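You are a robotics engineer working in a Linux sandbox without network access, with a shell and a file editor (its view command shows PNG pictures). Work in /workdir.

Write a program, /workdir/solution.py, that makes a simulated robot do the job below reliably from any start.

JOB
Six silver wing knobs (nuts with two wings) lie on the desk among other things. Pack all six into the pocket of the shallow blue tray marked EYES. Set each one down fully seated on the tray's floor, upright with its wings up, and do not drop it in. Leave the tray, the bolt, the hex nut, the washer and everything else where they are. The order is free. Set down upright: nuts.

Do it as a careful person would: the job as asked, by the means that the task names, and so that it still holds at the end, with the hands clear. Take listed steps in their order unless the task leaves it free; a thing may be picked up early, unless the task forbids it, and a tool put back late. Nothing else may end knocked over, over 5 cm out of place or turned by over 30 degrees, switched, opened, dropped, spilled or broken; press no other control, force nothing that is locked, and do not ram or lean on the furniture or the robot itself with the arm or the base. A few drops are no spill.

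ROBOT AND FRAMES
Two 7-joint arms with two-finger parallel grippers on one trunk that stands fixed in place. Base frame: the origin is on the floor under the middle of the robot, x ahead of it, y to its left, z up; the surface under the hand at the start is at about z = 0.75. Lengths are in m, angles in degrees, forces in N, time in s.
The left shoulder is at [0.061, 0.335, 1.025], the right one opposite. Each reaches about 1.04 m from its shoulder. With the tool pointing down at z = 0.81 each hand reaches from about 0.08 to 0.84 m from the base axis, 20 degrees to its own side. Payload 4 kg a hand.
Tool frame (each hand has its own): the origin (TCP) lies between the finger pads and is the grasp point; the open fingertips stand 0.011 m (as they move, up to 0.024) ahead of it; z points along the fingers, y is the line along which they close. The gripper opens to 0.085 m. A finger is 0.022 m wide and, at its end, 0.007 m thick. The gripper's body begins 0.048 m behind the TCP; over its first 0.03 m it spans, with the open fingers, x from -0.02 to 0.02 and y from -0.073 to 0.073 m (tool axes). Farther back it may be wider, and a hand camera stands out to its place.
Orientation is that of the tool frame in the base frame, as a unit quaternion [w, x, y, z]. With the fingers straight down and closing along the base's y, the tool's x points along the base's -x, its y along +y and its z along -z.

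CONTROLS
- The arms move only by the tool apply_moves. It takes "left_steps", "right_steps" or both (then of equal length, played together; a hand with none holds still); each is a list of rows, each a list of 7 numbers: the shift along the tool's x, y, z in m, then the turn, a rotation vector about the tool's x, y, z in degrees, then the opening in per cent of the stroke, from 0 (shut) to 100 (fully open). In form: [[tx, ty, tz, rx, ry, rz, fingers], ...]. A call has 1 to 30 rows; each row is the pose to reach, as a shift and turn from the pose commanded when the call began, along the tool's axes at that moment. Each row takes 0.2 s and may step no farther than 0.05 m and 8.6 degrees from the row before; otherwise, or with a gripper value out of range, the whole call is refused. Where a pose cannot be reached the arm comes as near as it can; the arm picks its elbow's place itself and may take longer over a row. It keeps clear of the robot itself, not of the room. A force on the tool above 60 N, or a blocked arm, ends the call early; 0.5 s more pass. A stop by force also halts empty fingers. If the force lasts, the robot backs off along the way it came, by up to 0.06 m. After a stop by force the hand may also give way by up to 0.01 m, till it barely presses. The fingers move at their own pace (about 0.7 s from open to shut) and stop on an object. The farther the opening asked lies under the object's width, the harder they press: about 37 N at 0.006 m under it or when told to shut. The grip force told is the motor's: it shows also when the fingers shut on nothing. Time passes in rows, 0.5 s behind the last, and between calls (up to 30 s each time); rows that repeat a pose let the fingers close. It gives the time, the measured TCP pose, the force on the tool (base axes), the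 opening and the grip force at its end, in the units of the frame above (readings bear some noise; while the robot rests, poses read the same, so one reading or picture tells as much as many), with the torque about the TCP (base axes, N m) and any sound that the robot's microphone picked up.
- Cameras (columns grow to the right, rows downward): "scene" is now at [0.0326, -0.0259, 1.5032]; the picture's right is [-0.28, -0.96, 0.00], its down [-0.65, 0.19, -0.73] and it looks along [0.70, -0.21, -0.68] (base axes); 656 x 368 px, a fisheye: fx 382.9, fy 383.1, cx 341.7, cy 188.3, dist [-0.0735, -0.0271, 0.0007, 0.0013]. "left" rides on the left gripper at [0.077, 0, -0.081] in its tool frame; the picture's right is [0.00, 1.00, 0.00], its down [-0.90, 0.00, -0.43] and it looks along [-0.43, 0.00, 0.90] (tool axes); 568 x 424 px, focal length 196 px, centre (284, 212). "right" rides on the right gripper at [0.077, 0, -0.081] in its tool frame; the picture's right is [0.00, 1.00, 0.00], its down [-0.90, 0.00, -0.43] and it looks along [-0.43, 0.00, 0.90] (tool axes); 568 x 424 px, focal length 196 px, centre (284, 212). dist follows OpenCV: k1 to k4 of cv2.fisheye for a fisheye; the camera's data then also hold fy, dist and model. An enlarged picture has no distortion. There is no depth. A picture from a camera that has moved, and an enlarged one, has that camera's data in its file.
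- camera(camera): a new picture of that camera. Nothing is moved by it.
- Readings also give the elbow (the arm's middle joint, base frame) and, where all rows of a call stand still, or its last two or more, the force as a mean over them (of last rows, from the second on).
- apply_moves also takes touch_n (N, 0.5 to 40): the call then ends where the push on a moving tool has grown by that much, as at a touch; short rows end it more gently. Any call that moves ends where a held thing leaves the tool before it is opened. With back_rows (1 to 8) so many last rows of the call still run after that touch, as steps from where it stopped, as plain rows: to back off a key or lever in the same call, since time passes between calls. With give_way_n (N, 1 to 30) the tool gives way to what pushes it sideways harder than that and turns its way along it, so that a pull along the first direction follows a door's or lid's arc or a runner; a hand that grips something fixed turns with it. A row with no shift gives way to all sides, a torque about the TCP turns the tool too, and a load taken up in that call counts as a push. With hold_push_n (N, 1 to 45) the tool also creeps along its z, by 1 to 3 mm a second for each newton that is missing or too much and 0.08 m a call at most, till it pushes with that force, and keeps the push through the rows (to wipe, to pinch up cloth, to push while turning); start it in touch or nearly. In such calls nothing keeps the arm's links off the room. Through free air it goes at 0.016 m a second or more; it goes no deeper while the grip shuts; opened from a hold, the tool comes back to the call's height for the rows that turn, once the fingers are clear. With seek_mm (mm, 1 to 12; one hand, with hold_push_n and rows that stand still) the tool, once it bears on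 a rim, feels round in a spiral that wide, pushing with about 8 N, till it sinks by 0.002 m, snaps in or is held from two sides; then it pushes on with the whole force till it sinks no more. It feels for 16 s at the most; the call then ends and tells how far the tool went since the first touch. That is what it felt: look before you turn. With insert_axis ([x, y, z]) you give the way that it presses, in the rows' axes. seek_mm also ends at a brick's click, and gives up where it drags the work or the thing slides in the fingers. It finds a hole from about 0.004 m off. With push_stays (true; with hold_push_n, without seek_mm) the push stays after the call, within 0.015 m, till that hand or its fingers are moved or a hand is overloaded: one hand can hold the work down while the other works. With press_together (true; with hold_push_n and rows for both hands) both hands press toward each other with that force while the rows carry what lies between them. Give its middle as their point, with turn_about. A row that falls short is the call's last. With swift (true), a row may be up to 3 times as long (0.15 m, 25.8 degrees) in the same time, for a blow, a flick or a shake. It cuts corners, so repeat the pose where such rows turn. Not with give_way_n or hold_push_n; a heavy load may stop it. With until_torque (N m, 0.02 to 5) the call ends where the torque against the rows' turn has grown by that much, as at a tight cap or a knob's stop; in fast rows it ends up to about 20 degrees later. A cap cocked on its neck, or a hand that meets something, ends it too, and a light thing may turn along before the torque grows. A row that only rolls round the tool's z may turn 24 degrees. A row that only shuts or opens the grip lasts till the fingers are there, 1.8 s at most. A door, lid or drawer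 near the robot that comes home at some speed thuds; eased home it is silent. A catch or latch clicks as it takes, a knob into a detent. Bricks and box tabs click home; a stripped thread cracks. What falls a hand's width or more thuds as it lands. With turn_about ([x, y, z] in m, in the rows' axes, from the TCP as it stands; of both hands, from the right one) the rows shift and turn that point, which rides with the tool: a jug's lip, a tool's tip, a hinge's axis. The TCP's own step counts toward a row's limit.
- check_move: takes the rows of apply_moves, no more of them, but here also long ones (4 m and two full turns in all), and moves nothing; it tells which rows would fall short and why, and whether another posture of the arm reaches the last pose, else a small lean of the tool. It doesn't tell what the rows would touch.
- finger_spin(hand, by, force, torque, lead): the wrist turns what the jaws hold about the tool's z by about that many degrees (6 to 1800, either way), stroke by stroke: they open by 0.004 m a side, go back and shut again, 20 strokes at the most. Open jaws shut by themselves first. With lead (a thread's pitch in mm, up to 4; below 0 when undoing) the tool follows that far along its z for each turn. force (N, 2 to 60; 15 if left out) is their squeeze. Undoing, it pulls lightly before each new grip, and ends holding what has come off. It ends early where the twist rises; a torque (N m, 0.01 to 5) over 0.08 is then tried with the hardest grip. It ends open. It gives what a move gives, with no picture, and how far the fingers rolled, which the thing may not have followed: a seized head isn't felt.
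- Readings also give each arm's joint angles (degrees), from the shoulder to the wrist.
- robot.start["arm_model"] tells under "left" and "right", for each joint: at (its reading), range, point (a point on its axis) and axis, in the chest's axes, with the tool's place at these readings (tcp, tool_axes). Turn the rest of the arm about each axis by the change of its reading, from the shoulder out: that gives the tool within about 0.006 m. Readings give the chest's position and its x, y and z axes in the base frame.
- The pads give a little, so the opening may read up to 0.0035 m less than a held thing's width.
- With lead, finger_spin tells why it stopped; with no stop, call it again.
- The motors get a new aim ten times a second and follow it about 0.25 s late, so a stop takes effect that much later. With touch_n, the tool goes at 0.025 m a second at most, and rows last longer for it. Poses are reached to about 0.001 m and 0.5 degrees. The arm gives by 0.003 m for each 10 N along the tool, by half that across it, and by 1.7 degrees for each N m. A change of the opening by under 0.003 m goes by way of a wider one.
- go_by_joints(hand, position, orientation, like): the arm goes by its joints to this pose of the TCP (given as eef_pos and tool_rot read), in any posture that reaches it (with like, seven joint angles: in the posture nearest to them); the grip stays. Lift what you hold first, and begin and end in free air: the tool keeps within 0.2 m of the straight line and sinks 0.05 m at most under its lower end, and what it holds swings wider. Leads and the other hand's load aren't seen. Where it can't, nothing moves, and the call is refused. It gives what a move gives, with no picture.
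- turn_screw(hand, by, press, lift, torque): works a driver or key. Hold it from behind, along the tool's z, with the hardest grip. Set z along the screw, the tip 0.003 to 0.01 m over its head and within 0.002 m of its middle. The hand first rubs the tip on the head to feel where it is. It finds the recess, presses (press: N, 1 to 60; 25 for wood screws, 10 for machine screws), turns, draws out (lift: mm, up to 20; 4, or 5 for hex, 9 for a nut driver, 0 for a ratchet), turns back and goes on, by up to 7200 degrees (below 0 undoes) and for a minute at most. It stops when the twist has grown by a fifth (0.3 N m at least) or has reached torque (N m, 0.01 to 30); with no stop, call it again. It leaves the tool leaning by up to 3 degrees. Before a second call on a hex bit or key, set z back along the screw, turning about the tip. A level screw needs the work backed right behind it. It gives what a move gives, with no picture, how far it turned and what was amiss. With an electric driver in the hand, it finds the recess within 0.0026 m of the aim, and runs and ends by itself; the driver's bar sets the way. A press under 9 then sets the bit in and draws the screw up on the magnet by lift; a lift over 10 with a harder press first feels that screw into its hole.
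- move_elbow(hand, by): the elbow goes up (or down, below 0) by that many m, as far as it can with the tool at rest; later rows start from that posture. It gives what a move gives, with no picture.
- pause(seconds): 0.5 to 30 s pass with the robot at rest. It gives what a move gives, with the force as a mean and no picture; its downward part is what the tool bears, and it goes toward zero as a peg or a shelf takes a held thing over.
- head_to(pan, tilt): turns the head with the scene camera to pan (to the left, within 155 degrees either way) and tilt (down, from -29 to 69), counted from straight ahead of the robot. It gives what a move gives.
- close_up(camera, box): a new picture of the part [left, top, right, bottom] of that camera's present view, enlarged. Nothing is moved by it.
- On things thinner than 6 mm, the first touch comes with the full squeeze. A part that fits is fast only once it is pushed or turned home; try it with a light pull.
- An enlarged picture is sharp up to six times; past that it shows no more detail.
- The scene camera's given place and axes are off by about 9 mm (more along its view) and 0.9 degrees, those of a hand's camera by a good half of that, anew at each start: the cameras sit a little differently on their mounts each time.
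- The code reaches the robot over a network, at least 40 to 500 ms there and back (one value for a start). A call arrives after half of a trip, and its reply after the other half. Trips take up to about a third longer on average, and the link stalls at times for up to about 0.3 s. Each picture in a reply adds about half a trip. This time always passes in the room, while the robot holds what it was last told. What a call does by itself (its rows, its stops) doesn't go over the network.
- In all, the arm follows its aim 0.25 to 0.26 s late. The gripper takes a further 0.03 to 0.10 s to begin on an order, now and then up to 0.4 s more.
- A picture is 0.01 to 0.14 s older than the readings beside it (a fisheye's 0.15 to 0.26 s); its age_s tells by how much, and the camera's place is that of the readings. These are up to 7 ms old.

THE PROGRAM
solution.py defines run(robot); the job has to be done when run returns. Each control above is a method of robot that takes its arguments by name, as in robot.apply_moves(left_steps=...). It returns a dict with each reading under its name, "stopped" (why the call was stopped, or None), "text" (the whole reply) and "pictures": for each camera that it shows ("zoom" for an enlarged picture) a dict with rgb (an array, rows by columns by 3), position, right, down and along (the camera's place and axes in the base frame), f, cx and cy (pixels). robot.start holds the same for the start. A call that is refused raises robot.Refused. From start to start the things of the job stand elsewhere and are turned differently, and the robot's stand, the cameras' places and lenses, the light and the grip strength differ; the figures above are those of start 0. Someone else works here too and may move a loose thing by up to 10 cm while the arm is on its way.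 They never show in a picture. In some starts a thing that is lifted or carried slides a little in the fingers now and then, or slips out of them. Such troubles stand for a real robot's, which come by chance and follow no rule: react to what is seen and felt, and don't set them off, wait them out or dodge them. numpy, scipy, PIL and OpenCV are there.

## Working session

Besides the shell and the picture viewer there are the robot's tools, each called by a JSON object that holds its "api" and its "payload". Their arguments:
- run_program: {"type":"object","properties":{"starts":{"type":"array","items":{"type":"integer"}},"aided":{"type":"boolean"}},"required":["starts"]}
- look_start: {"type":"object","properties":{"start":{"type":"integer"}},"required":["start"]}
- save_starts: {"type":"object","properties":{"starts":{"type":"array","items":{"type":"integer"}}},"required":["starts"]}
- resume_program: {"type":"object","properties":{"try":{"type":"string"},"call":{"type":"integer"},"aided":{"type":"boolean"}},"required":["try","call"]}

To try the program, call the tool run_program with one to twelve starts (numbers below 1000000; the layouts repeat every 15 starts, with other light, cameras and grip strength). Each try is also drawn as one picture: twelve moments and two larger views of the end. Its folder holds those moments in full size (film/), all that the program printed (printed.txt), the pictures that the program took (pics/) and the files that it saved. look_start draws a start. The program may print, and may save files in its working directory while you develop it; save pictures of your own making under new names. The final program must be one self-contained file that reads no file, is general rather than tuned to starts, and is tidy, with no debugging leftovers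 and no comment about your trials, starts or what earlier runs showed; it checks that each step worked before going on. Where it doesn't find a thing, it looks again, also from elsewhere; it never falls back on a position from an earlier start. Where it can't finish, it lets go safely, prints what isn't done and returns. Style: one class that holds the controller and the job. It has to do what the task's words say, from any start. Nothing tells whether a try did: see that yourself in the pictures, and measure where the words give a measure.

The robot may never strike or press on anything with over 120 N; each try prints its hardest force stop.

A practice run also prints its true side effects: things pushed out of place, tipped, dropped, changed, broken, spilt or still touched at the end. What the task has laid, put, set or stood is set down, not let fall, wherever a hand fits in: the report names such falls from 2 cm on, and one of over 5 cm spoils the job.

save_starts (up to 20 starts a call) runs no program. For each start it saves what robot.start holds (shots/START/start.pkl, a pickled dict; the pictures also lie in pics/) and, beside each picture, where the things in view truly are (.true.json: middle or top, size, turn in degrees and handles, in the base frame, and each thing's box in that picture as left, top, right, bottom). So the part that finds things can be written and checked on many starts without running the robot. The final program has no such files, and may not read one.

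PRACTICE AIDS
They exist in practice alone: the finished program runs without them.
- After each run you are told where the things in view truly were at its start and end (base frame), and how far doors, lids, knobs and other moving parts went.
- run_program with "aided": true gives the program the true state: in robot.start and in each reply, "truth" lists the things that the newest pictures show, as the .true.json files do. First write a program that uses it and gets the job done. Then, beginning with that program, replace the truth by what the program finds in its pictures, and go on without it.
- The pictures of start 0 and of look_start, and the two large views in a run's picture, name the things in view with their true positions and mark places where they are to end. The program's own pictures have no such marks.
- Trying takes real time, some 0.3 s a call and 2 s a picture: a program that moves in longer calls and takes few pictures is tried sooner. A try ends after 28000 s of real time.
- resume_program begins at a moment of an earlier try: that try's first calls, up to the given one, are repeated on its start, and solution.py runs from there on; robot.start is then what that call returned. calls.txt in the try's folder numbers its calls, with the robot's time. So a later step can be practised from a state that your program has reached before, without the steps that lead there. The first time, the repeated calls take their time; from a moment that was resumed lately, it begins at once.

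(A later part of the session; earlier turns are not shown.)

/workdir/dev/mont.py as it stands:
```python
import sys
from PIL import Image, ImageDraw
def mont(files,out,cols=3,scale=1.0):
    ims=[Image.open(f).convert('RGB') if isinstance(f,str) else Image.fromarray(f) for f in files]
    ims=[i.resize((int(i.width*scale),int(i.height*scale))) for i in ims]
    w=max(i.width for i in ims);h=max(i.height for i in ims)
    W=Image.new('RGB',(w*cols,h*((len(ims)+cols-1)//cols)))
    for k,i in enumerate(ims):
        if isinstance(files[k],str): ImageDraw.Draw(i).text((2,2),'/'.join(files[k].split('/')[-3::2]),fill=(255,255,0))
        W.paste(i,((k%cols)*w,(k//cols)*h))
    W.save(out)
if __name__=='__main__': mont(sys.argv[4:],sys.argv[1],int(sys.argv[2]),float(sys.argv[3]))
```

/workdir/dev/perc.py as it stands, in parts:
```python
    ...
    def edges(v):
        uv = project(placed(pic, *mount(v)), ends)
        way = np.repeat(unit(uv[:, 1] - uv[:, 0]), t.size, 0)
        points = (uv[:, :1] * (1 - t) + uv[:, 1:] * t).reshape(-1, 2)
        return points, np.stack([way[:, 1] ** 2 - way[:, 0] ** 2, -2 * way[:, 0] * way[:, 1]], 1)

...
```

View /workdir/dev/m2.png

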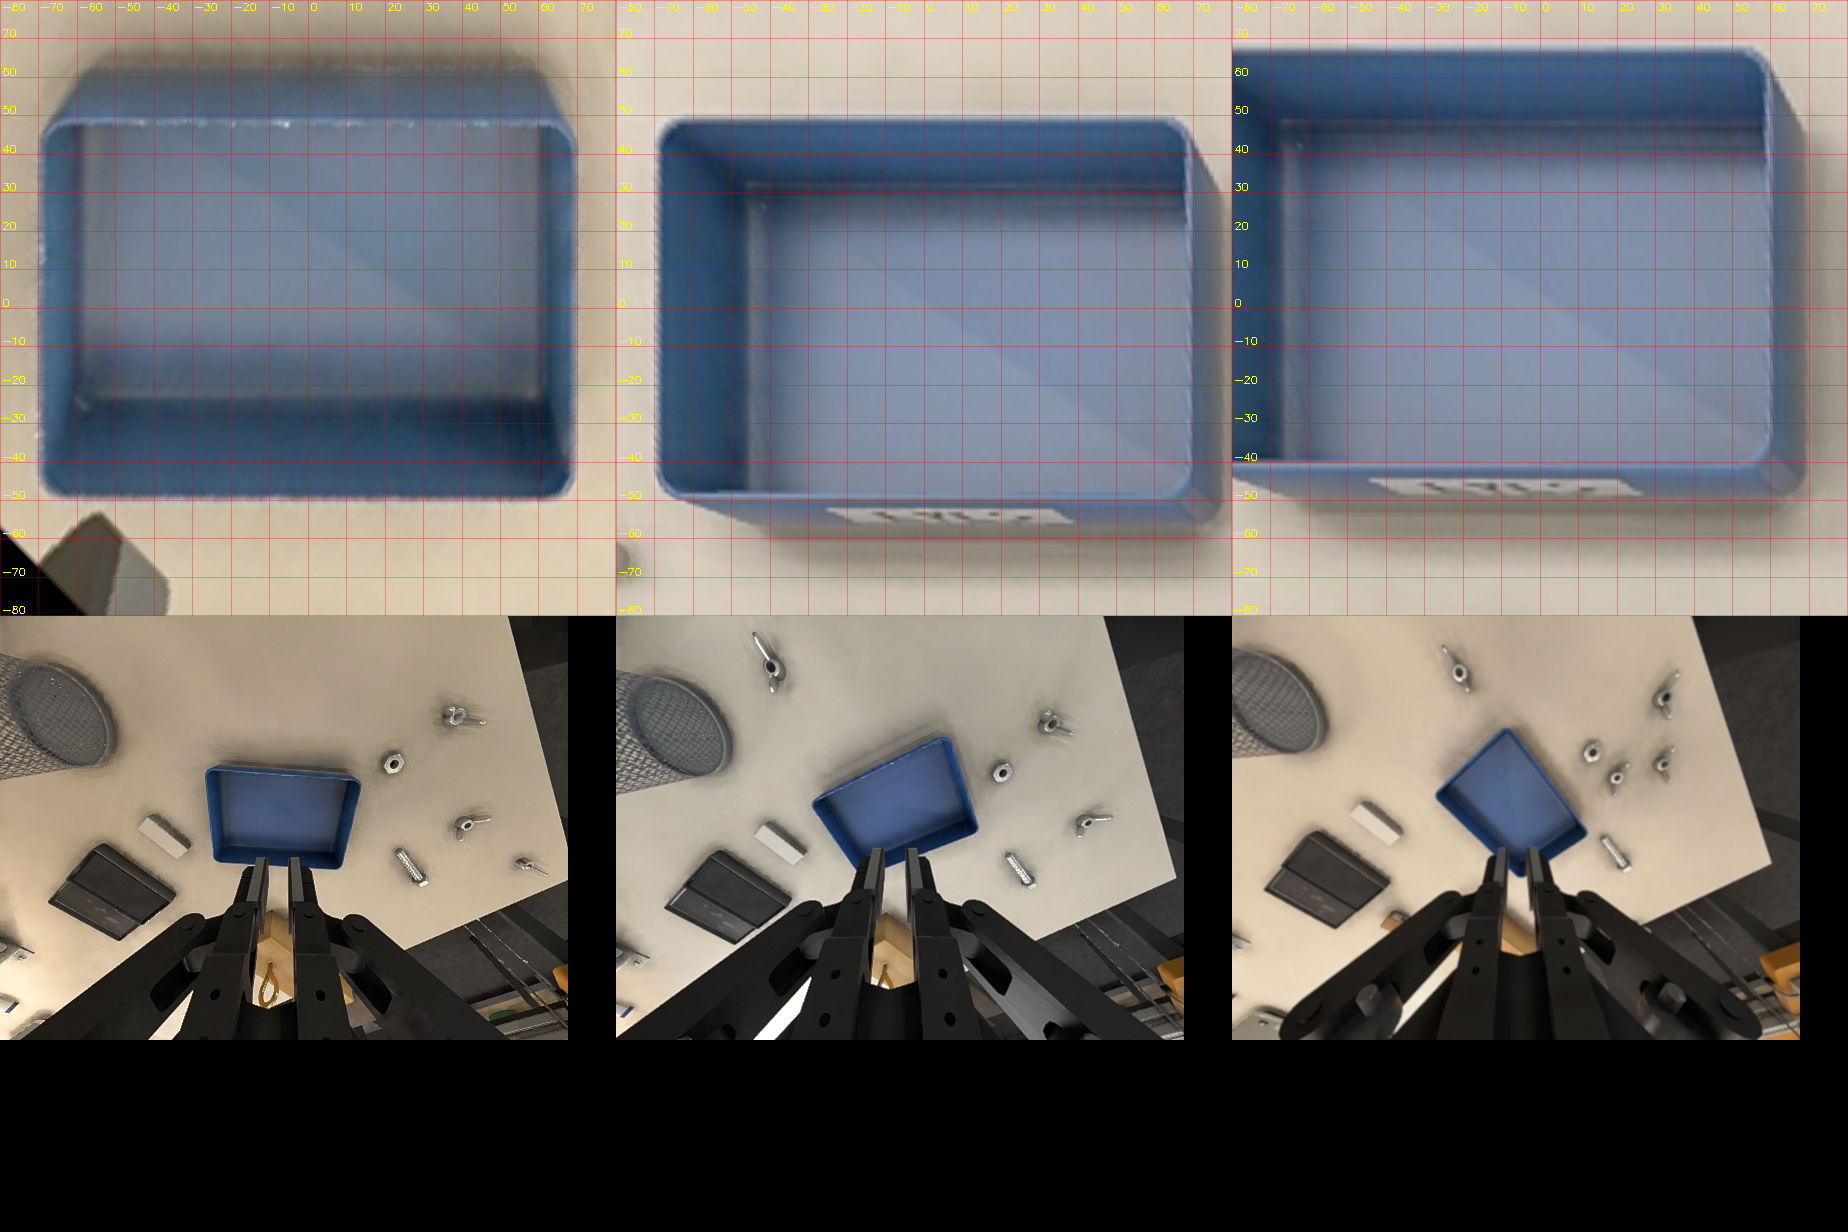

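```bash
cd /workdir
cat >> dev/perc.py <<'E'


def blueness(rgb):
    c = rgb.astype(np.float32)
    return (c[..., 2] - c[..., 0]) / (c[..., 2] + c[..., 0] + 30)


def bare_desk(pic, on_desk=None):
    """The pixels that show the bare desk: the largest bright stretch without edges."""
    logs = np.log(cv2.GaussianBlur(pic["rgb"].astype(np.float32), (0, 0), 0.8) + 12)
    slope = np.hypot(*(cv2.Sobel(logs, cv2.CV_32F, *o, scale=1 / 8) for o in ((1, 0), (0, 1)))).max(2)
    light = logs.mean(2)
    smooth = (slope < 0.022) & (light > np.percentile(light, 90) - 0.95) & (blueness(pic["rgb"]) < 0.1)
    smooth = cv2.erode(smooth.astype(np.uint8), np.ones((3, 3), np.uint8))
    count, labels = cv2.connectedComponents(smooth, connectivity=4)
    sizes = np.bincount(labels[on_desk] if on_desk is not None else labels.ravel(), minlength=2)
    return cv2.dilate((labels == 1 + sizes[1:].argmax()).astype(np.uint8), np.ones((5, 5), np.uint8))
E
cat > dev/t6.py <<'E'
import pickle,sys,time
sys.path.insert(0,'dev')
from perc import *
from mont import mont
ims=[]
def show(pic):
    m=bare_desk(pic); im=pic['rgb'].copy(); im[m>0]=im[m>0]*0.6+np.array([0,100,0]); ims.append(im)
for s in (1,11,21):
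    L=pickle.load(open(f'runs/004_start{s}/log.pkl','rb'))
    d={}
    for n,r,l in L: d.setdefault(n,list(r['pictures'].values())[0])
    for k in('scene','survey_left','survey_right','look_right'): show(d[k])
for s in (0,4,7,9):
    show(pickle.load(open(f'shots/{s}/start.pkl','rb'))['pictures']['right'])
mont(ims,'dev/m.png',4,0.75)
E
python3 dev/t6.py
```

```text
(no output)
```

View /workdir/dev/m.png

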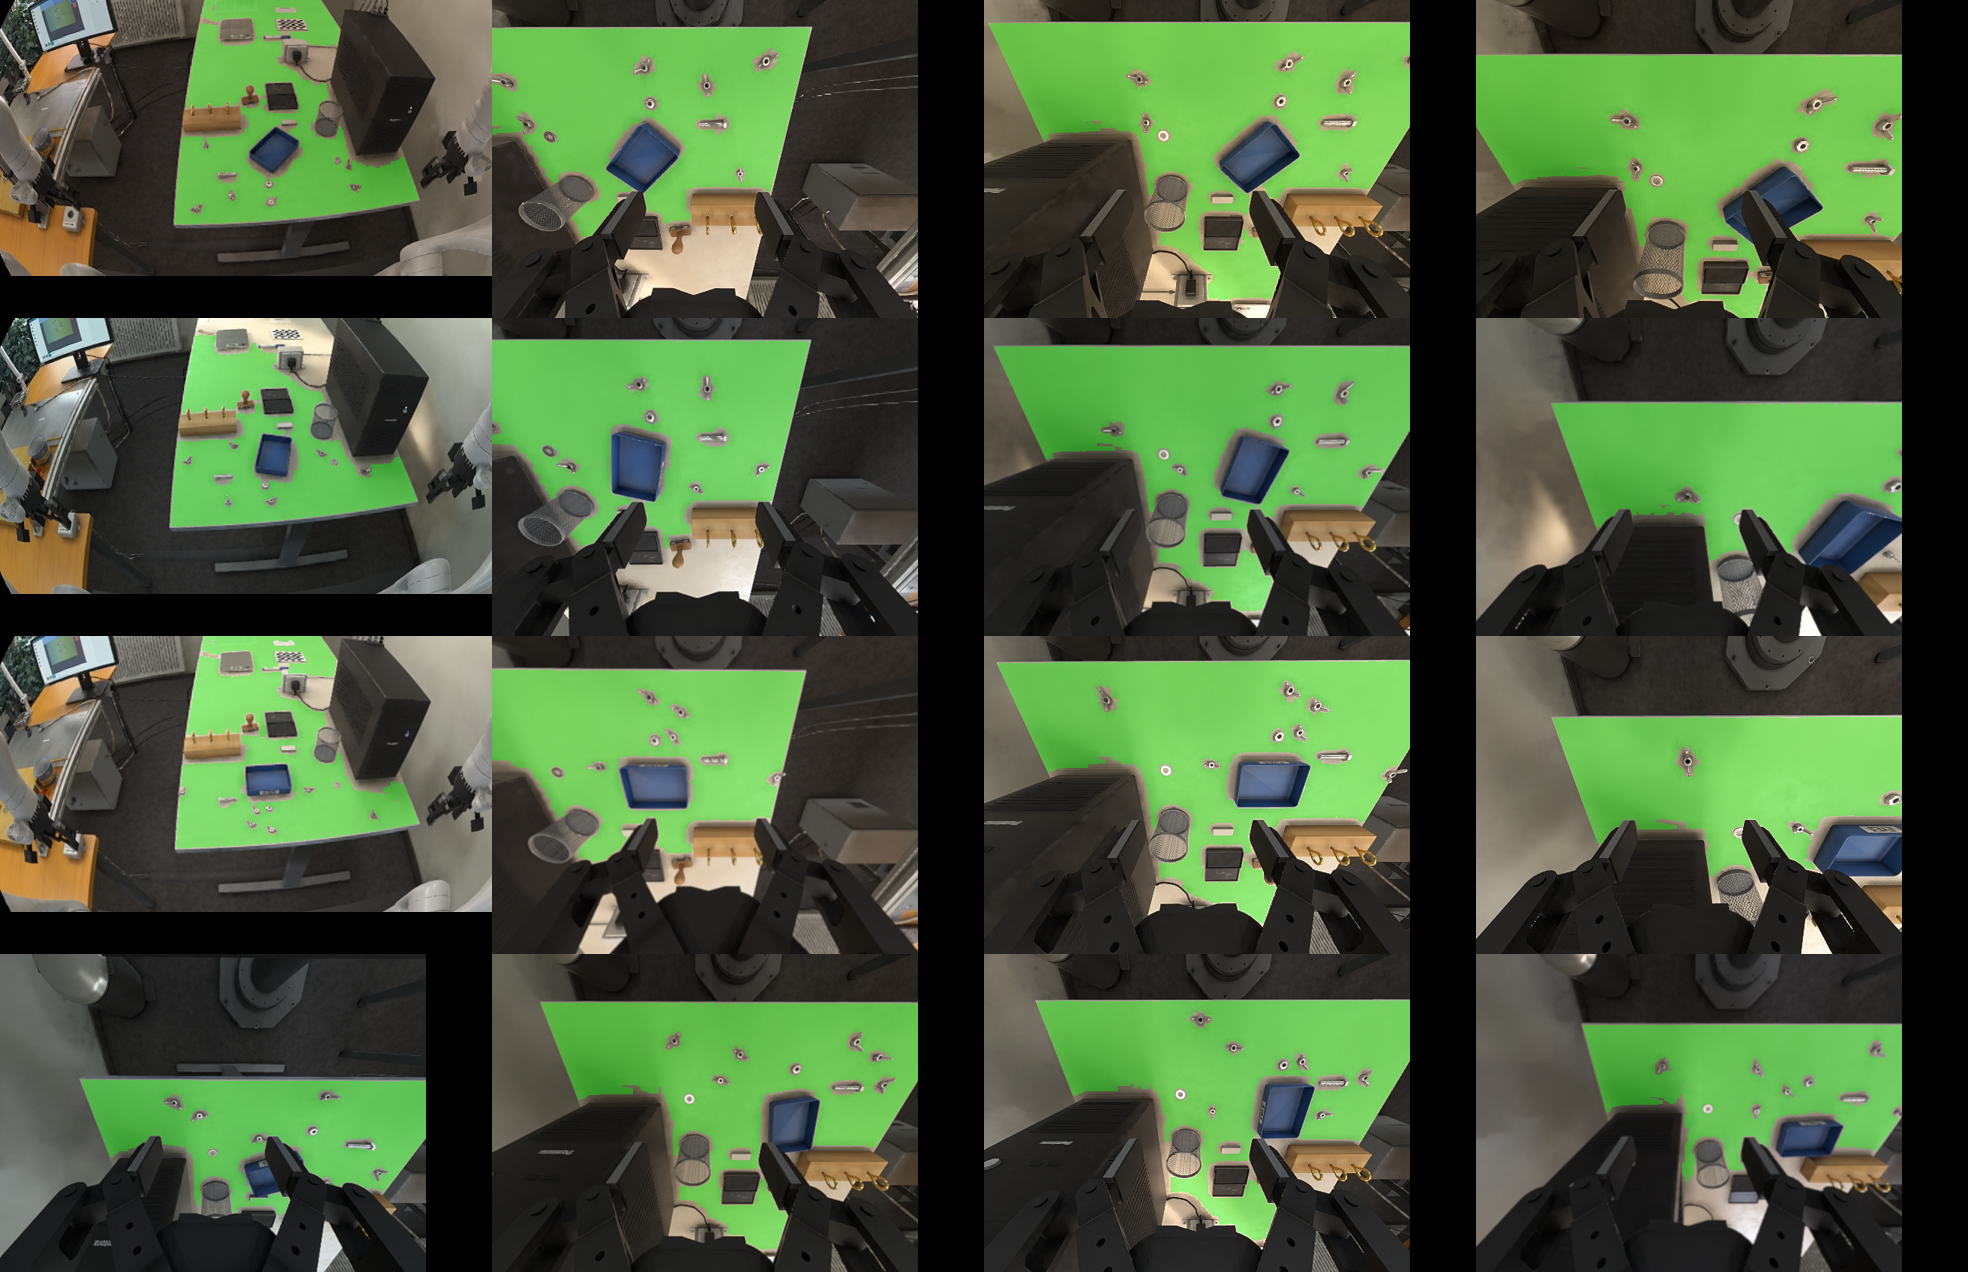

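```bash
cd /workdir; ls; ls dev runs; cat dev/perc.py
```

```text
dev
pics
runs
shots
solution.py
start0
dev:
base.py
cal_true.pkl
list.py
m.png
m2.png
m_a.png
m_b.png
meas.py
meas2.py
mont.py
perc.py
t1.py
t2.py
t3.py
t4.py
t5.py
t6.py
top.py

runs:
002_start0
003_start0
004_start1
004_start10
004_start11
004_start12
004_start13
004_start17
004_start19
004_start21
004_start22
004_start29
004_start5
004_start8
import cv2
import numpy as np
from scipy import ndimage, optimize
from scipy.spatial.transform import Rotation

DESK_Z = 0.75
HUB_HEIGHT, HUB_FOOT, HUB_TOP, BORE = 0.0092, 0.008, 0.0063, 0.00365
WING_HALF = 0.00135
WING_OUTLINE = 1e-3 * np.array([(7.6, 2.7), (15.7, 9.7), (18.0, 13.0), (19.1, 15.7), (18.5, 18.0),
                                (16.2, 19.1), (14.0, 18.6), (12.5, 17.0), (5.4, 9.0)])
NUT_MIDDLE = 0.0096
RESTS = {"upright": (0.0, NUT_MIDDLE), "lying": (114.0, 0.0052)}


def turn(axis, degrees):
    c, s = np.cos(np.radians(degrees)), np.sin(np.radians(degrees))
    i, j = {"x": (1, 2), "y": (2, 0), "z": (0, 1)}[axis]
    m = np.eye(3)
    m[i, i], m[i, j], m[j, i], m[j, j] = c, -s, s, c
    return m


def unit(v):
    return v / np.linalg.norm(v, axis=-1, keepdims=True)


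def ring(radius, z, n=24):
    a = np.linspace(0, 2 * np.pi, n, endpoint=False)
    return np.stack([radius * np.cos(a), radius * np.sin(a), np.full(n, z)], 1)


def project(pic, points):
    """Array indices (column, row) of points in a picture; far outside for points behind the camera."""
    d = np.asarray(points) - pic["position"]
    x, y, z = d @ pic["right"], d @ pic["down"], d @ pic["along"]
    if pic.get("model") == "fisheye":
        r = np.hypot(x, y) + 1e-12
        a = np.arctan2(r, z)
        scale = a * (1 + sum(k * a ** (2 * i + 2) for i, k in enumerate(pic["dist"]))) / r
    else:
        scale = 1 / np.maximum(z, 1e-6)
    uv = np.stack([pic["cx"] + pic["f"] * x * scale, pic["cy"] + pic.get("fy", pic["f"]) * y * scale], -1)
    return np.where((z > 0.01)[..., None], uv - 0.5, -1e4)


def on_plane(pic, uv, z):
    """The point at height z that a pinhole picture shows at (column, row)."""
    ray = pic["along"] + ((uv[0] + 0.5 - pic["cx"]) * pic["right"] + (uv[1] + 0.5 - pic["cy"]) * pic["down"]) / pic["f"]
    return pic["position"] + ray * (z - pic["position"][2]) / ray[2]


def sample(image, uv, fill=0.0):
    uv = np.asarray(uv, np.float32)
    return cv2.remap(image, uv[..., 0], uv[..., 1], cv2.INTER_LINEAR, borderValue=(fill,) * 4)


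def edge_field(rgb, blur, soft):
    """Edge strength (saturating at a step of `soft` per pixel in log brightness) times (cos, sin) of twice its angle."""
    logs = np.log(cv2.GaussianBlur(rgb.astype(np.float32), (0, 0), blur) + 12)
    gx, gy = (cv2.Sobel(logs, cv2.CV_32F, *o, scale=1 / 8) for o in ((1, 0), (0, 1)))
    c, s, power = (gx * gx - gy * gy).mean(2), (2 * gx * gy).mean(2), (gx * gx + gy * gy).mean(2)
    return np.dstack([c, s]) / (power + soft ** 2)[..., None]


def patch(pic, point, half, pixel):
    """The picture as a camera in the same place would take it that aims at the point, at a set scale."""
    along = unit(point - pic["position"])
    right = unit(pic["right"] - along * (along @ pic["right"]))
    down = np.cross(along, right)
    n = 2 * int(half / pixel)
    distance = np.linalg.norm(point - pic["position"])
    t = (np.arange(n) + 0.5 - n / 2) * pixel
    uv = project(pic, point + t[None, :, None] * right + t[:, None, None] * down).astype(np.float32)
    shrink = np.linalg.norm(uv[n // 2, n // 2] - uv[n // 2, n // 2 - 1])
    rgb = cv2.GaussianBlur(pic["rgb"], (0, 0), 0.45 * shrink) if 1.2 < shrink < 10 else pic["rgb"]
    rgb = cv2.remap(rgb, uv[..., 0], uv[..., 1], cv2.INTER_CUBIC, borderMode=cv2.BORDER_REPLICATE)
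    return dict(rgb=rgb, position=pic["position"], right=right, down=down, along=along, f=distance / pixel,
                cx=n / 2, cy=n / 2)


def outline(uv, spacing):
    """Evenly spaced points round the convex hull of picture points, their outward normals, and the hull."""
    hull = cv2.convexHull(uv.astype(np.float32))[:, 0].astype(float)
    side = np.roll(hull, -1, 0) - hull
    length = np.hypot(*side.T) + 1e-9
    ends = np.cumsum(length)
    at = np.arange(spacing / 2, ends[-1], spacing)
    k = np.searchsorted(ends, at)
    way = side / length[:, None]
    normal = np.stack([way[:, 1], -way[:, 0]], 1)
    return hull[k] + way[k] * (at - ends[k] + length[k])[:, None], normal[k], (hull, normal)


def depth_in(points, polygon):
    """How far each point lies inside a convex polygon from outline(); negative outside."""
    corner, normal = polygon
    return ((corner * normal).sum(1) - points @ normal.T).min(1)


HUB = np.vstack([ring(HUB_FOOT, 0), ring(HUB_TOP, HUB_HEIGHT)]) - (0, 0, NUT_MIDDLE)
WINGS = [np.array([(side * u, t, z - NUT_MIDDLE) for u, z in WING_OUTLINE for t in (-WING_HALF, WING_HALF)])
         for side in (1, -1)]
FACES = {1: [ring(r, HUB_HEIGHT - NUT_MIDDLE) for r in (BORE, HUB_TOP)], -1: [ring(r, -NUT_MIDDLE) for r in (BORE, HUB_FOOT)]}


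def nut_edges(pic, centre, rot):
    """The edges of a wing nut in a picture: points, (cos, sin) of twice their normal's angle, and part number."""
    eye = (pic["position"] - centre) @ rot
    shapes = [HUB, *WINGS, *FACES[1 if eye[2] > 0 else -1]]
    uv = np.split(project(pic, np.vstack(shapes) @ rot.T + centre), np.cumsum([len(s) for s in shapes])[:-1])
    lines = [outline(u, 2.5) for u in uv]
    points, normals, parts = [], [], []
    for k, (p, n, _) in enumerate(lines):
        covers = (0,) if k in (1, 2) else (1, 2)
        keep = np.all([depth_in(p, lines[c][2]) < -1 for c in covers], 0)
        if k == 4:
            keep &= depth_in(p, lines[0][2]) > 2
        points.append(p[keep]), normals.append(n[keep]), parts.append(np.full(keep.sum(), k))
    n = np.vstack(normals)
    return np.vstack(points), np.stack([n[:, 0] ** 2 - n[:, 1] ** 2, 2 * n[:, 0] * n[:, 1]], 1), np.concatenate(parts)


def fit_nut(pic, near, floor, rests=RESTS, reach=0.012, debug=None):
    view = patch(pic, np.array([near[0], near[1], floor + 0.008]), 0.026 + reach, 0.0004)
    fine = edge_field(view["rgb"], 1.0, 0.02)
    coarse = cv2.GaussianBlur(fine, (0, 0), 1.2)
    span = np.arange(-reach, reach + 1e-6, 0.0008) / 0.0004
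    shifts = np.stack(np.meshgrid(span, span), -1).reshape(-1, 1, 2)
    found = []
    for rest in rests:
        tilt, height = RESTS[rest]
        start = np.array([near[0], near[1], floor + height])
        trials = []
        for yaw in range(0, 180 if rest == "upright" else 360, 8):
            points, angles, _ = nut_edges(view, start, turn("z", yaw) @ turn("x", tilt))
            scores = (sample(coarse, points + shifts) * angles).sum(2).mean(1)
            k = scores.argmax()
            trials.append((scores[k], yaw, on_plane(view, project(view, start) + shifts[k, 0], start[2])))
        _, yaw, centre = max(trials, key=lambda t: t[0])

        def match(v):
            points, angles, parts = nut_edges(view, centre + (v[0] / 1000, v[1] / 1000, 0), turn("z", yaw + 4 * v[2]) @ turn("x", tilt))
            return (sample(fine, points[None])[0] * angles).sum(1), parts, points
        v = optimize.minimize(lambda v: -match(v)[0].mean(), np.zeros(3), method="Nelder-Mead",
                              options=dict(initial_simplex=np.vstack([np.zeros(3), 0.6 * np.eye(3)]), xatol=0.05, fatol=0.003, maxfev=80)).x
        agree, parts, points = match(v)
        found.append(dict(centre=centre + (v[0] / 1000, v[1] / 1000, 0), yaw=yaw + 4 * v[2], rest=rest, score=agree.mean(),
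                          parts=[agree[parts == k].mean() if (parts == k).any() else np.nan for k in range(5)], n=[int((parts==k).sum()) for k in range(5)],points=points, view=view))
    return sorted(found, key=lambda f: -f["score"])


EYE = np.array([0.0772, -0.0002, -0.0814])
EYE_AXES = np.array([[0, 1, 0], [-0.9026, 0, -0.4305], [-0.4305, 0, 0.9026]]).T
PAD_EDGES = 1e-3 * np.array([[(-11, 0, -6), (-11, 0, -37)], [(11, 1.6, -5), (11, 1.6, -37)], [(11, 6.8, -5), (11, 6.8, -37)],
                             [(9.8, 0.3, -1.9), (9.8, 6.5, -1.9)], [(11, 2, -37.8), (11, 6.5, -37.8)]])


def tip_reach(width):
    """How far the fingertips stand ahead of the TCP at an opening."""
    return np.sqrt(0.0575 ** 2 - (width / 2 - 0.0055) ** 2) - 0.033


def placed(pic, position, axes):
    return dict(pic, position=position, right=axes[:, 0], down=axes[:, 1], along=axes[:, 2])


def fit_mount(pic, width):
    """Where the hand camera really sits in the tool frame, from the edges of the finger pads in its picture."""
    ends = np.concatenate([(PAD_EDGES + (0, width / 2, tip_reach(width))) * (1, side, 1) for side in (1, -1)])
    t = np.linspace(0, 1, 12)[None, :, None]
    fine = edge_field(pic["rgb"], 1.2, 0.03)

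    def mount(v):
        return EYE + EYE_AXES @ v[:3] / 1000, EYE_AXES @ turn("z", v[3])

    def edges(v):
        uv = project(placed(pic, *mount(v)), ends)
        way = np.repeat(unit(uv[:, 1] - uv[:, 0]), t.size, 0)
        points = (uv[:, :1] * (1 - t) + uv[:, 1:] * t).reshape(-1, 2)
        return points, np.stack([way[:, 1] ** 2 - way[:, 0] ** 2, -2 * way[:, 0] * way[:, 1]], 1)

    def score(v, field):
        points, angles = edges(v)
        return (sample(field, points[None])[0] * angles).sum(1).mean()

    coarse = cv2.GaussianBlur(fine, (0, 0), 3)
    grid = [np.array([x, y, z, 0.0]) for x in range(-12, 13) for y in range(-12, 13) for z in range(-21, 22, 3)]
    best = None
    for v in sorted(grid, key=lambda v: -score(v, coarse))[:4]:
        for field in (coarse, fine):
            v = optimize.minimize(lambda v: -score(v, field), v, method="Nelder-Mead", options=dict(
                initial_simplex=v + np.vstack([np.zeros(4), np.diag([0.3, 0.3, 1.0, 0.4])]), xatol=0.02, fatol=0.001)).x
        if best is None or score(v, fine) > score(best, fine):
            best = v
    return mount(best), score(best, fine), best, edges(best)[0]


def blueness(rgb):
    c = rgb.astype(np.float32)
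    return (c[..., 2] - c[..., 0]) / (c[..., 2] + c[..., 0] + 30)


def bare_desk(pic, on_desk=None):
    """The pixels that show the bare desk: the largest bright stretch without edges."""
    logs = np.log(cv2.GaussianBlur(pic["rgb"].astype(np.float32), (0, 0), 0.8) + 12)
    slope = np.hypot(*(cv2.Sobel(logs, cv2.CV_32F, *o, scale=1 / 8) for o in ((1, 0), (0, 1)))).max(2)
    light = logs.mean(2)
    smooth = (slope < 0.022) & (light > np.percentile(light, 90) - 0.95) & (blueness(pic["rgb"]) < 0.1)
    smooth = cv2.erode(smooth.astype(np.uint8), np.ones((3, 3), np.uint8))
    count, labels = cv2.connectedComponents(smooth, connectivity=4)
    sizes = np.bincount(labels[on_desk] if on_desk is not None else labels.ravel(), minlength=2)
    return cv2.dilate((labels == 1 + sizes[1:].argmax()).astype(np.uint8), np.ones((5, 5), np.uint8))
```

```bash
cd /workdir; cat solution.py; cat dev/base.py; cat dev/list.py; cat dev/t5.py
```

```text
import numpy as np, pickle, time
from scipy.spatial.transform import Rotation as Rot
def R_of(q): return Rot.from_quat([q[1],q[2],q[3],q[0]]).as_matrix()
DOWN=np.diag([-1.,1,-1])
def ori(yaw,tilt=0,roll=0): return Rot.from_euler('z',yaw,degrees=True).as_matrix()@DOWN@Rot.from_euler('y',tilt,degrees=True).as_matrix()@Rot.from_euler('x',roll,degrees=True).as_matrix()
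class B:
    def __init__(s,robot):
        s.r=robot; s.last=robot.start
        s.cmd={h:(np.array(s.last[h+'_eef_pos']),R_of(s.last[h+'_tool_rot'])) for h in('left','right')}
        s.g={h:s.last[h+'_grip_width']/0.085*100 for h in('left','right')}
        s.log=[]
    def move(s,h,p=None,R=None,g=None,step=0.04,**kw):
        p0,R0=s.cmd[h]
        p=p0 if p is None else np.array(p,float); R=R0 if R is None else R
        g=min(100,s.g[h] if g is None else g)
        d=R0.T@(p-p0); rv=Rot.from_matrix(R0.T@R).as_rotvec(degrees=True)
        n=int(max(1,np.ceil(np.linalg.norm(d)/step),np.ceil(np.linalg.norm(rv)/8)))
        rows=[[*(d*k/n),*(rv*k/n),g] for k in range(1,n+1)]
        s.last=s.r.apply_moves(**{h+'_steps':[[float(v) for v in r] for r in rows]},**kw)
        s.cmd[h]=(p,R); s.g[h]=g
        print(h,'->',np.round(p,4),s.last[h+'_eef_pos'],s.last['stopped'],s.last['time_s'],list(s.last.get('pictures',{})))
        return s.last
    def keep(s,name,rep):
        s.log.append((name,rep,s.last)); pickle.dump(s.log,open('log.pkl','wb'))
    def zoom(s,h,pic,P,size):
        d=np.array(P)-pic['position']; z=d@pic['along']
        u=pic['cx']+pic['f']*(d@pic['right'])/z; v=pic['cy']+pic['f']*(d@pic['down'])/z
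        r=size*pic['f']/z
        return s.r.close_up(camera=h,box=[int(u-r),int(v-r),int(u+r),int(v+r)])
def run(robot):
    b=B(robot)
    def keep(n,r): b.log.append((n,r,b.last)); return r
    b.move('right',[0.25,-0.45,1.02]); b.move('left',[0.25,0.42,1.02])
    print(b.last['text'])
    robot.head_to(pan=-5,tilt=52)
    c=keep('scene',robot.camera(camera='scene'))
    T=c['truth']
    w=[t for t in T if t['name']=='washer'][0]['centre']; ox,oy=w[0]-0.56,w[1]+0.26
    tray=np.array([t for t in T if t['name']=='eye tray'][0]['centre'])
    nuts=[np.array(t['centre']) for t in T if t['name']=='wing nut']
    keep('scene_z',robot.close_up(camera='scene',box=[150,120,370,243]))
    keep('scene_z',robot.close_up(camera='scene',box=[320,120,540,243]))
    for h,y,sg in(('left',0.08,1),('right',-0.19,-1)):
        b.move(h,[0.45+ox,y+oy,1.0]); b.move(h,[0.54+ox,y+oy,0.99],g=100)
        keep('survey_'+h,robot.camera(camera=h))
        keep('survey_z_'+h,robot.close_up(camera=h,box=[114,10,454,264]))
        b.move(h,[0.53+ox,y+oy,0.86],g=50)
        keep('fing_'+h,robot.close_up(camera=h,box=[204,215,384,349]))
        mine=sorted(nuts,key=lambda n:-sg*n[1])[:3]
        for k,n in enumerate(mine):
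            yaw=sg*[0,40,80][k]
            R=ori(yaw); p=np.array([n[0],n[1],0.88])-R[:,0]*0.03
            if p[0]>0.5645+ox-0.11 and p[1]<-0.325+oy+0.12:
                if n[1]<-0.30+oy: p[0]=0.5645+ox-0.11; R=ori(0)
                else: p[1]=-0.325+oy+0.12; p[2]=0.9
            p[0]=min(p[0],0.72)
            b.move(h,[0.43+ox,p[1],0.92],R,g=100) if h=='right' else None
            b.move(h,p,R,g=100)
            c=keep('look_'+h,robot.camera(camera=h))
            try: keep('look_z_'+h,b.zoom(h,c['pictures'][h],n,0.045))
            except Exception as e: print(e)
            if h=='right': b.move(h,[0.43+ox,p[1],0.92])
        b.move(h,[min(tray[0],0.70),tray[1],0.88],ori(sg*50),g=15)
        keep('tray_'+h,robot.camera(camera=h))
        b.move(h,[0.42+ox,tray[1],0.95],ori(0))
        b.move(h,[0.25,sg*0.44,1.02],ori(0))
    pickle.dump(b.log,open('log.pkl','wb'))
import numpy as np, pickle, time
from scipy.spatial.transform import Rotation as Rot
def R_of(q): return Rot.from_quat([q[1],q[2],q[3],q[0]]).as_matrix()
DOWN=np.diag([-1.,1,-1])
def ori(yaw,tilt=0,roll=0): return Rot.from_euler('z',yaw,degrees=True).as_matrix()@DOWN@Rot.from_euler('y',tilt,degrees=True).as_matrix()@Rot.from_euler('x',roll,degrees=True).as_matrix()
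class B:
    def __init__(s,robot):
        s.r=robot; s.last=robot.start
        s.cmd={h:(np.array(s.last[h+'_eef_pos']),R_of(s.last[h+'_tool_rot'])) for h in('left','right')}
        s.g={h:s.last[h+'_grip_width']/0.085*100 for h in('left','right')}
        s.log=[]
    def move(s,h,p=None,R=None,g=None,step=0.04,**kw):
        p0,R0=s.cmd[h]
        p=p0 if p is None else np.array(p,float); R=R0 if R is None else R
        g=min(100,s.g[h] if g is None else g)
        d=R0.T@(p-p0); rv=Rot.from_matrix(R0.T@R).as_rotvec(degrees=True)
        n=int(max(1,np.ceil(np.linalg.norm(d)/step),np.ceil(np.linalg.norm(rv)/8)))
        rows=[[*(d*k/n),*(rv*k/n),g] for k in range(1,n+1)]
        s.last=s.r.apply_moves(**{h+'_steps':[[float(v) for v in r] for r in rows]},**kw)
        s.cmd[h]=(p,R); s.g[h]=g
        print(h,'->',np.round(p,4),s.last[h+'_eef_pos'],s.last['stopped'],s.last['time_s'],list(s.last.get('pictures',{})))
        return s.last
    def keep(s,name,rep):
        s.log.append((name,rep,s.last)); pickle.dump(s.log,open('log.pkl','wb'))
    def zoom(s,h,pic,P,size):
        d=np.array(P)-pic['position']; z=d@pic['along']
        u=pic['cx']+pic['f']*(d@pic['right'])/z; v=pic['cy']+pic['f']*(d@pic['down'])/z
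        r=size*pic['f']/z
        return s.r.close_up(camera=h,box=[int(u-r),int(v-r),int(u+r),int(v+r)])
import json,pickle,glob,numpy as np
def truth(s):
    th=[]
    for c in ['scene','left','right']:
        for t in json.load(open(f'/workdir/shots/{s}/pics/000_{c}.true.json'))['things']:
            if not any(u['name']==t['name'] and u['centre']==t['centre'] for u in th): th.append(t)
    return th
if __name__=='__main__':
  for s in range(20):
    st=pickle.load(open(f'/workdir/shots/{s}/start.pkl','rb'))
    print('==',s,st['left_eef_pos'],st['right_eef_pos'],st['left_tool_rot'],st['head pan, tilt'],st['chest position'])
    for t in sorted(truth(s),key=lambda t:t['name']):
        if t['name']=='brass screw eye':continue
        print('   ',*[v for k,v in t.items() if k not in ('box',)])
import pickle,sys,time
sys.path.insert(0,'dev')
from perc import *
from mont import mont
cal=pickle.load(open('dev/cal_true.pkl','rb'))
def fix(pic,v):
    M=np.stack([pic['right'],pic['down'],pic['along']],1)
    return placed(pic,pic['position']+M@v[:3]/1000,M@Rotation.from_rotvec(v[3:],degrees=True).as_matrix())
def ortho(pic,p,a,b,rng=0.08,res=0.00026,step=0.01):
    t=np.arange(-rng,rng,res); A,Z=np.meshgrid(t,-t); P=p+A[...,None]*a+Z[...,None]*b
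    im=sample(pic['rgb'],project(pic,P)).copy(); im=(255*(im/255.)**0.6).astype(np.uint8)
    for v in np.arange(-0.1,0.1,step):
        c=int(round((v+rng)/res)); rr=int(round((rng-v)/res))
        if 0<=c<im.shape[1]: im[:,c]=im[:,c]*0.7+np.array([70,0,0]); cv2.putText(im,'%d'%round(v*1000),(c+2,10),0,0.35,(255,255,0))
        if 0<=rr<im.shape[0]: im[rr]=im[rr]*0.7+np.array([70,0,0]); cv2.putText(im,'%d'%round(v*1000),(2,rr-2),0,0.35,(255,255,0))
    return im
if __name__=='__main__':
  ims=[]
  for s,z in ((1,0.782),(21,0.782),(21,0.752)):
    L=pickle.load(open(f'runs/004_start{s}/log.pkl','rb'))
    for n,r,l in L:
        if n=='survey_z_right':
            t=[t for t in r['truth'] if t['name']=='eye tray'][0]; R=turn('z',t['yaw'])
            pic=fix(r['pictures']['zoom'],cal[s,'right'][0]); print(R.T@(pic['position']-t['centre']))
            ims.append(ortho(pic,np.array([*t['centre'][:2],z]),R[:,0],R[:,1]))
  for s in(1,11,21):
    L=pickle.load(open(f'runs/004_start{s}/log.pkl','rb'))
    ims+=[r['pictures']['left']['rgb'] for n,r,l in L if n=='tray_left']
  mont(ims,'dev/m2.png',3)
```

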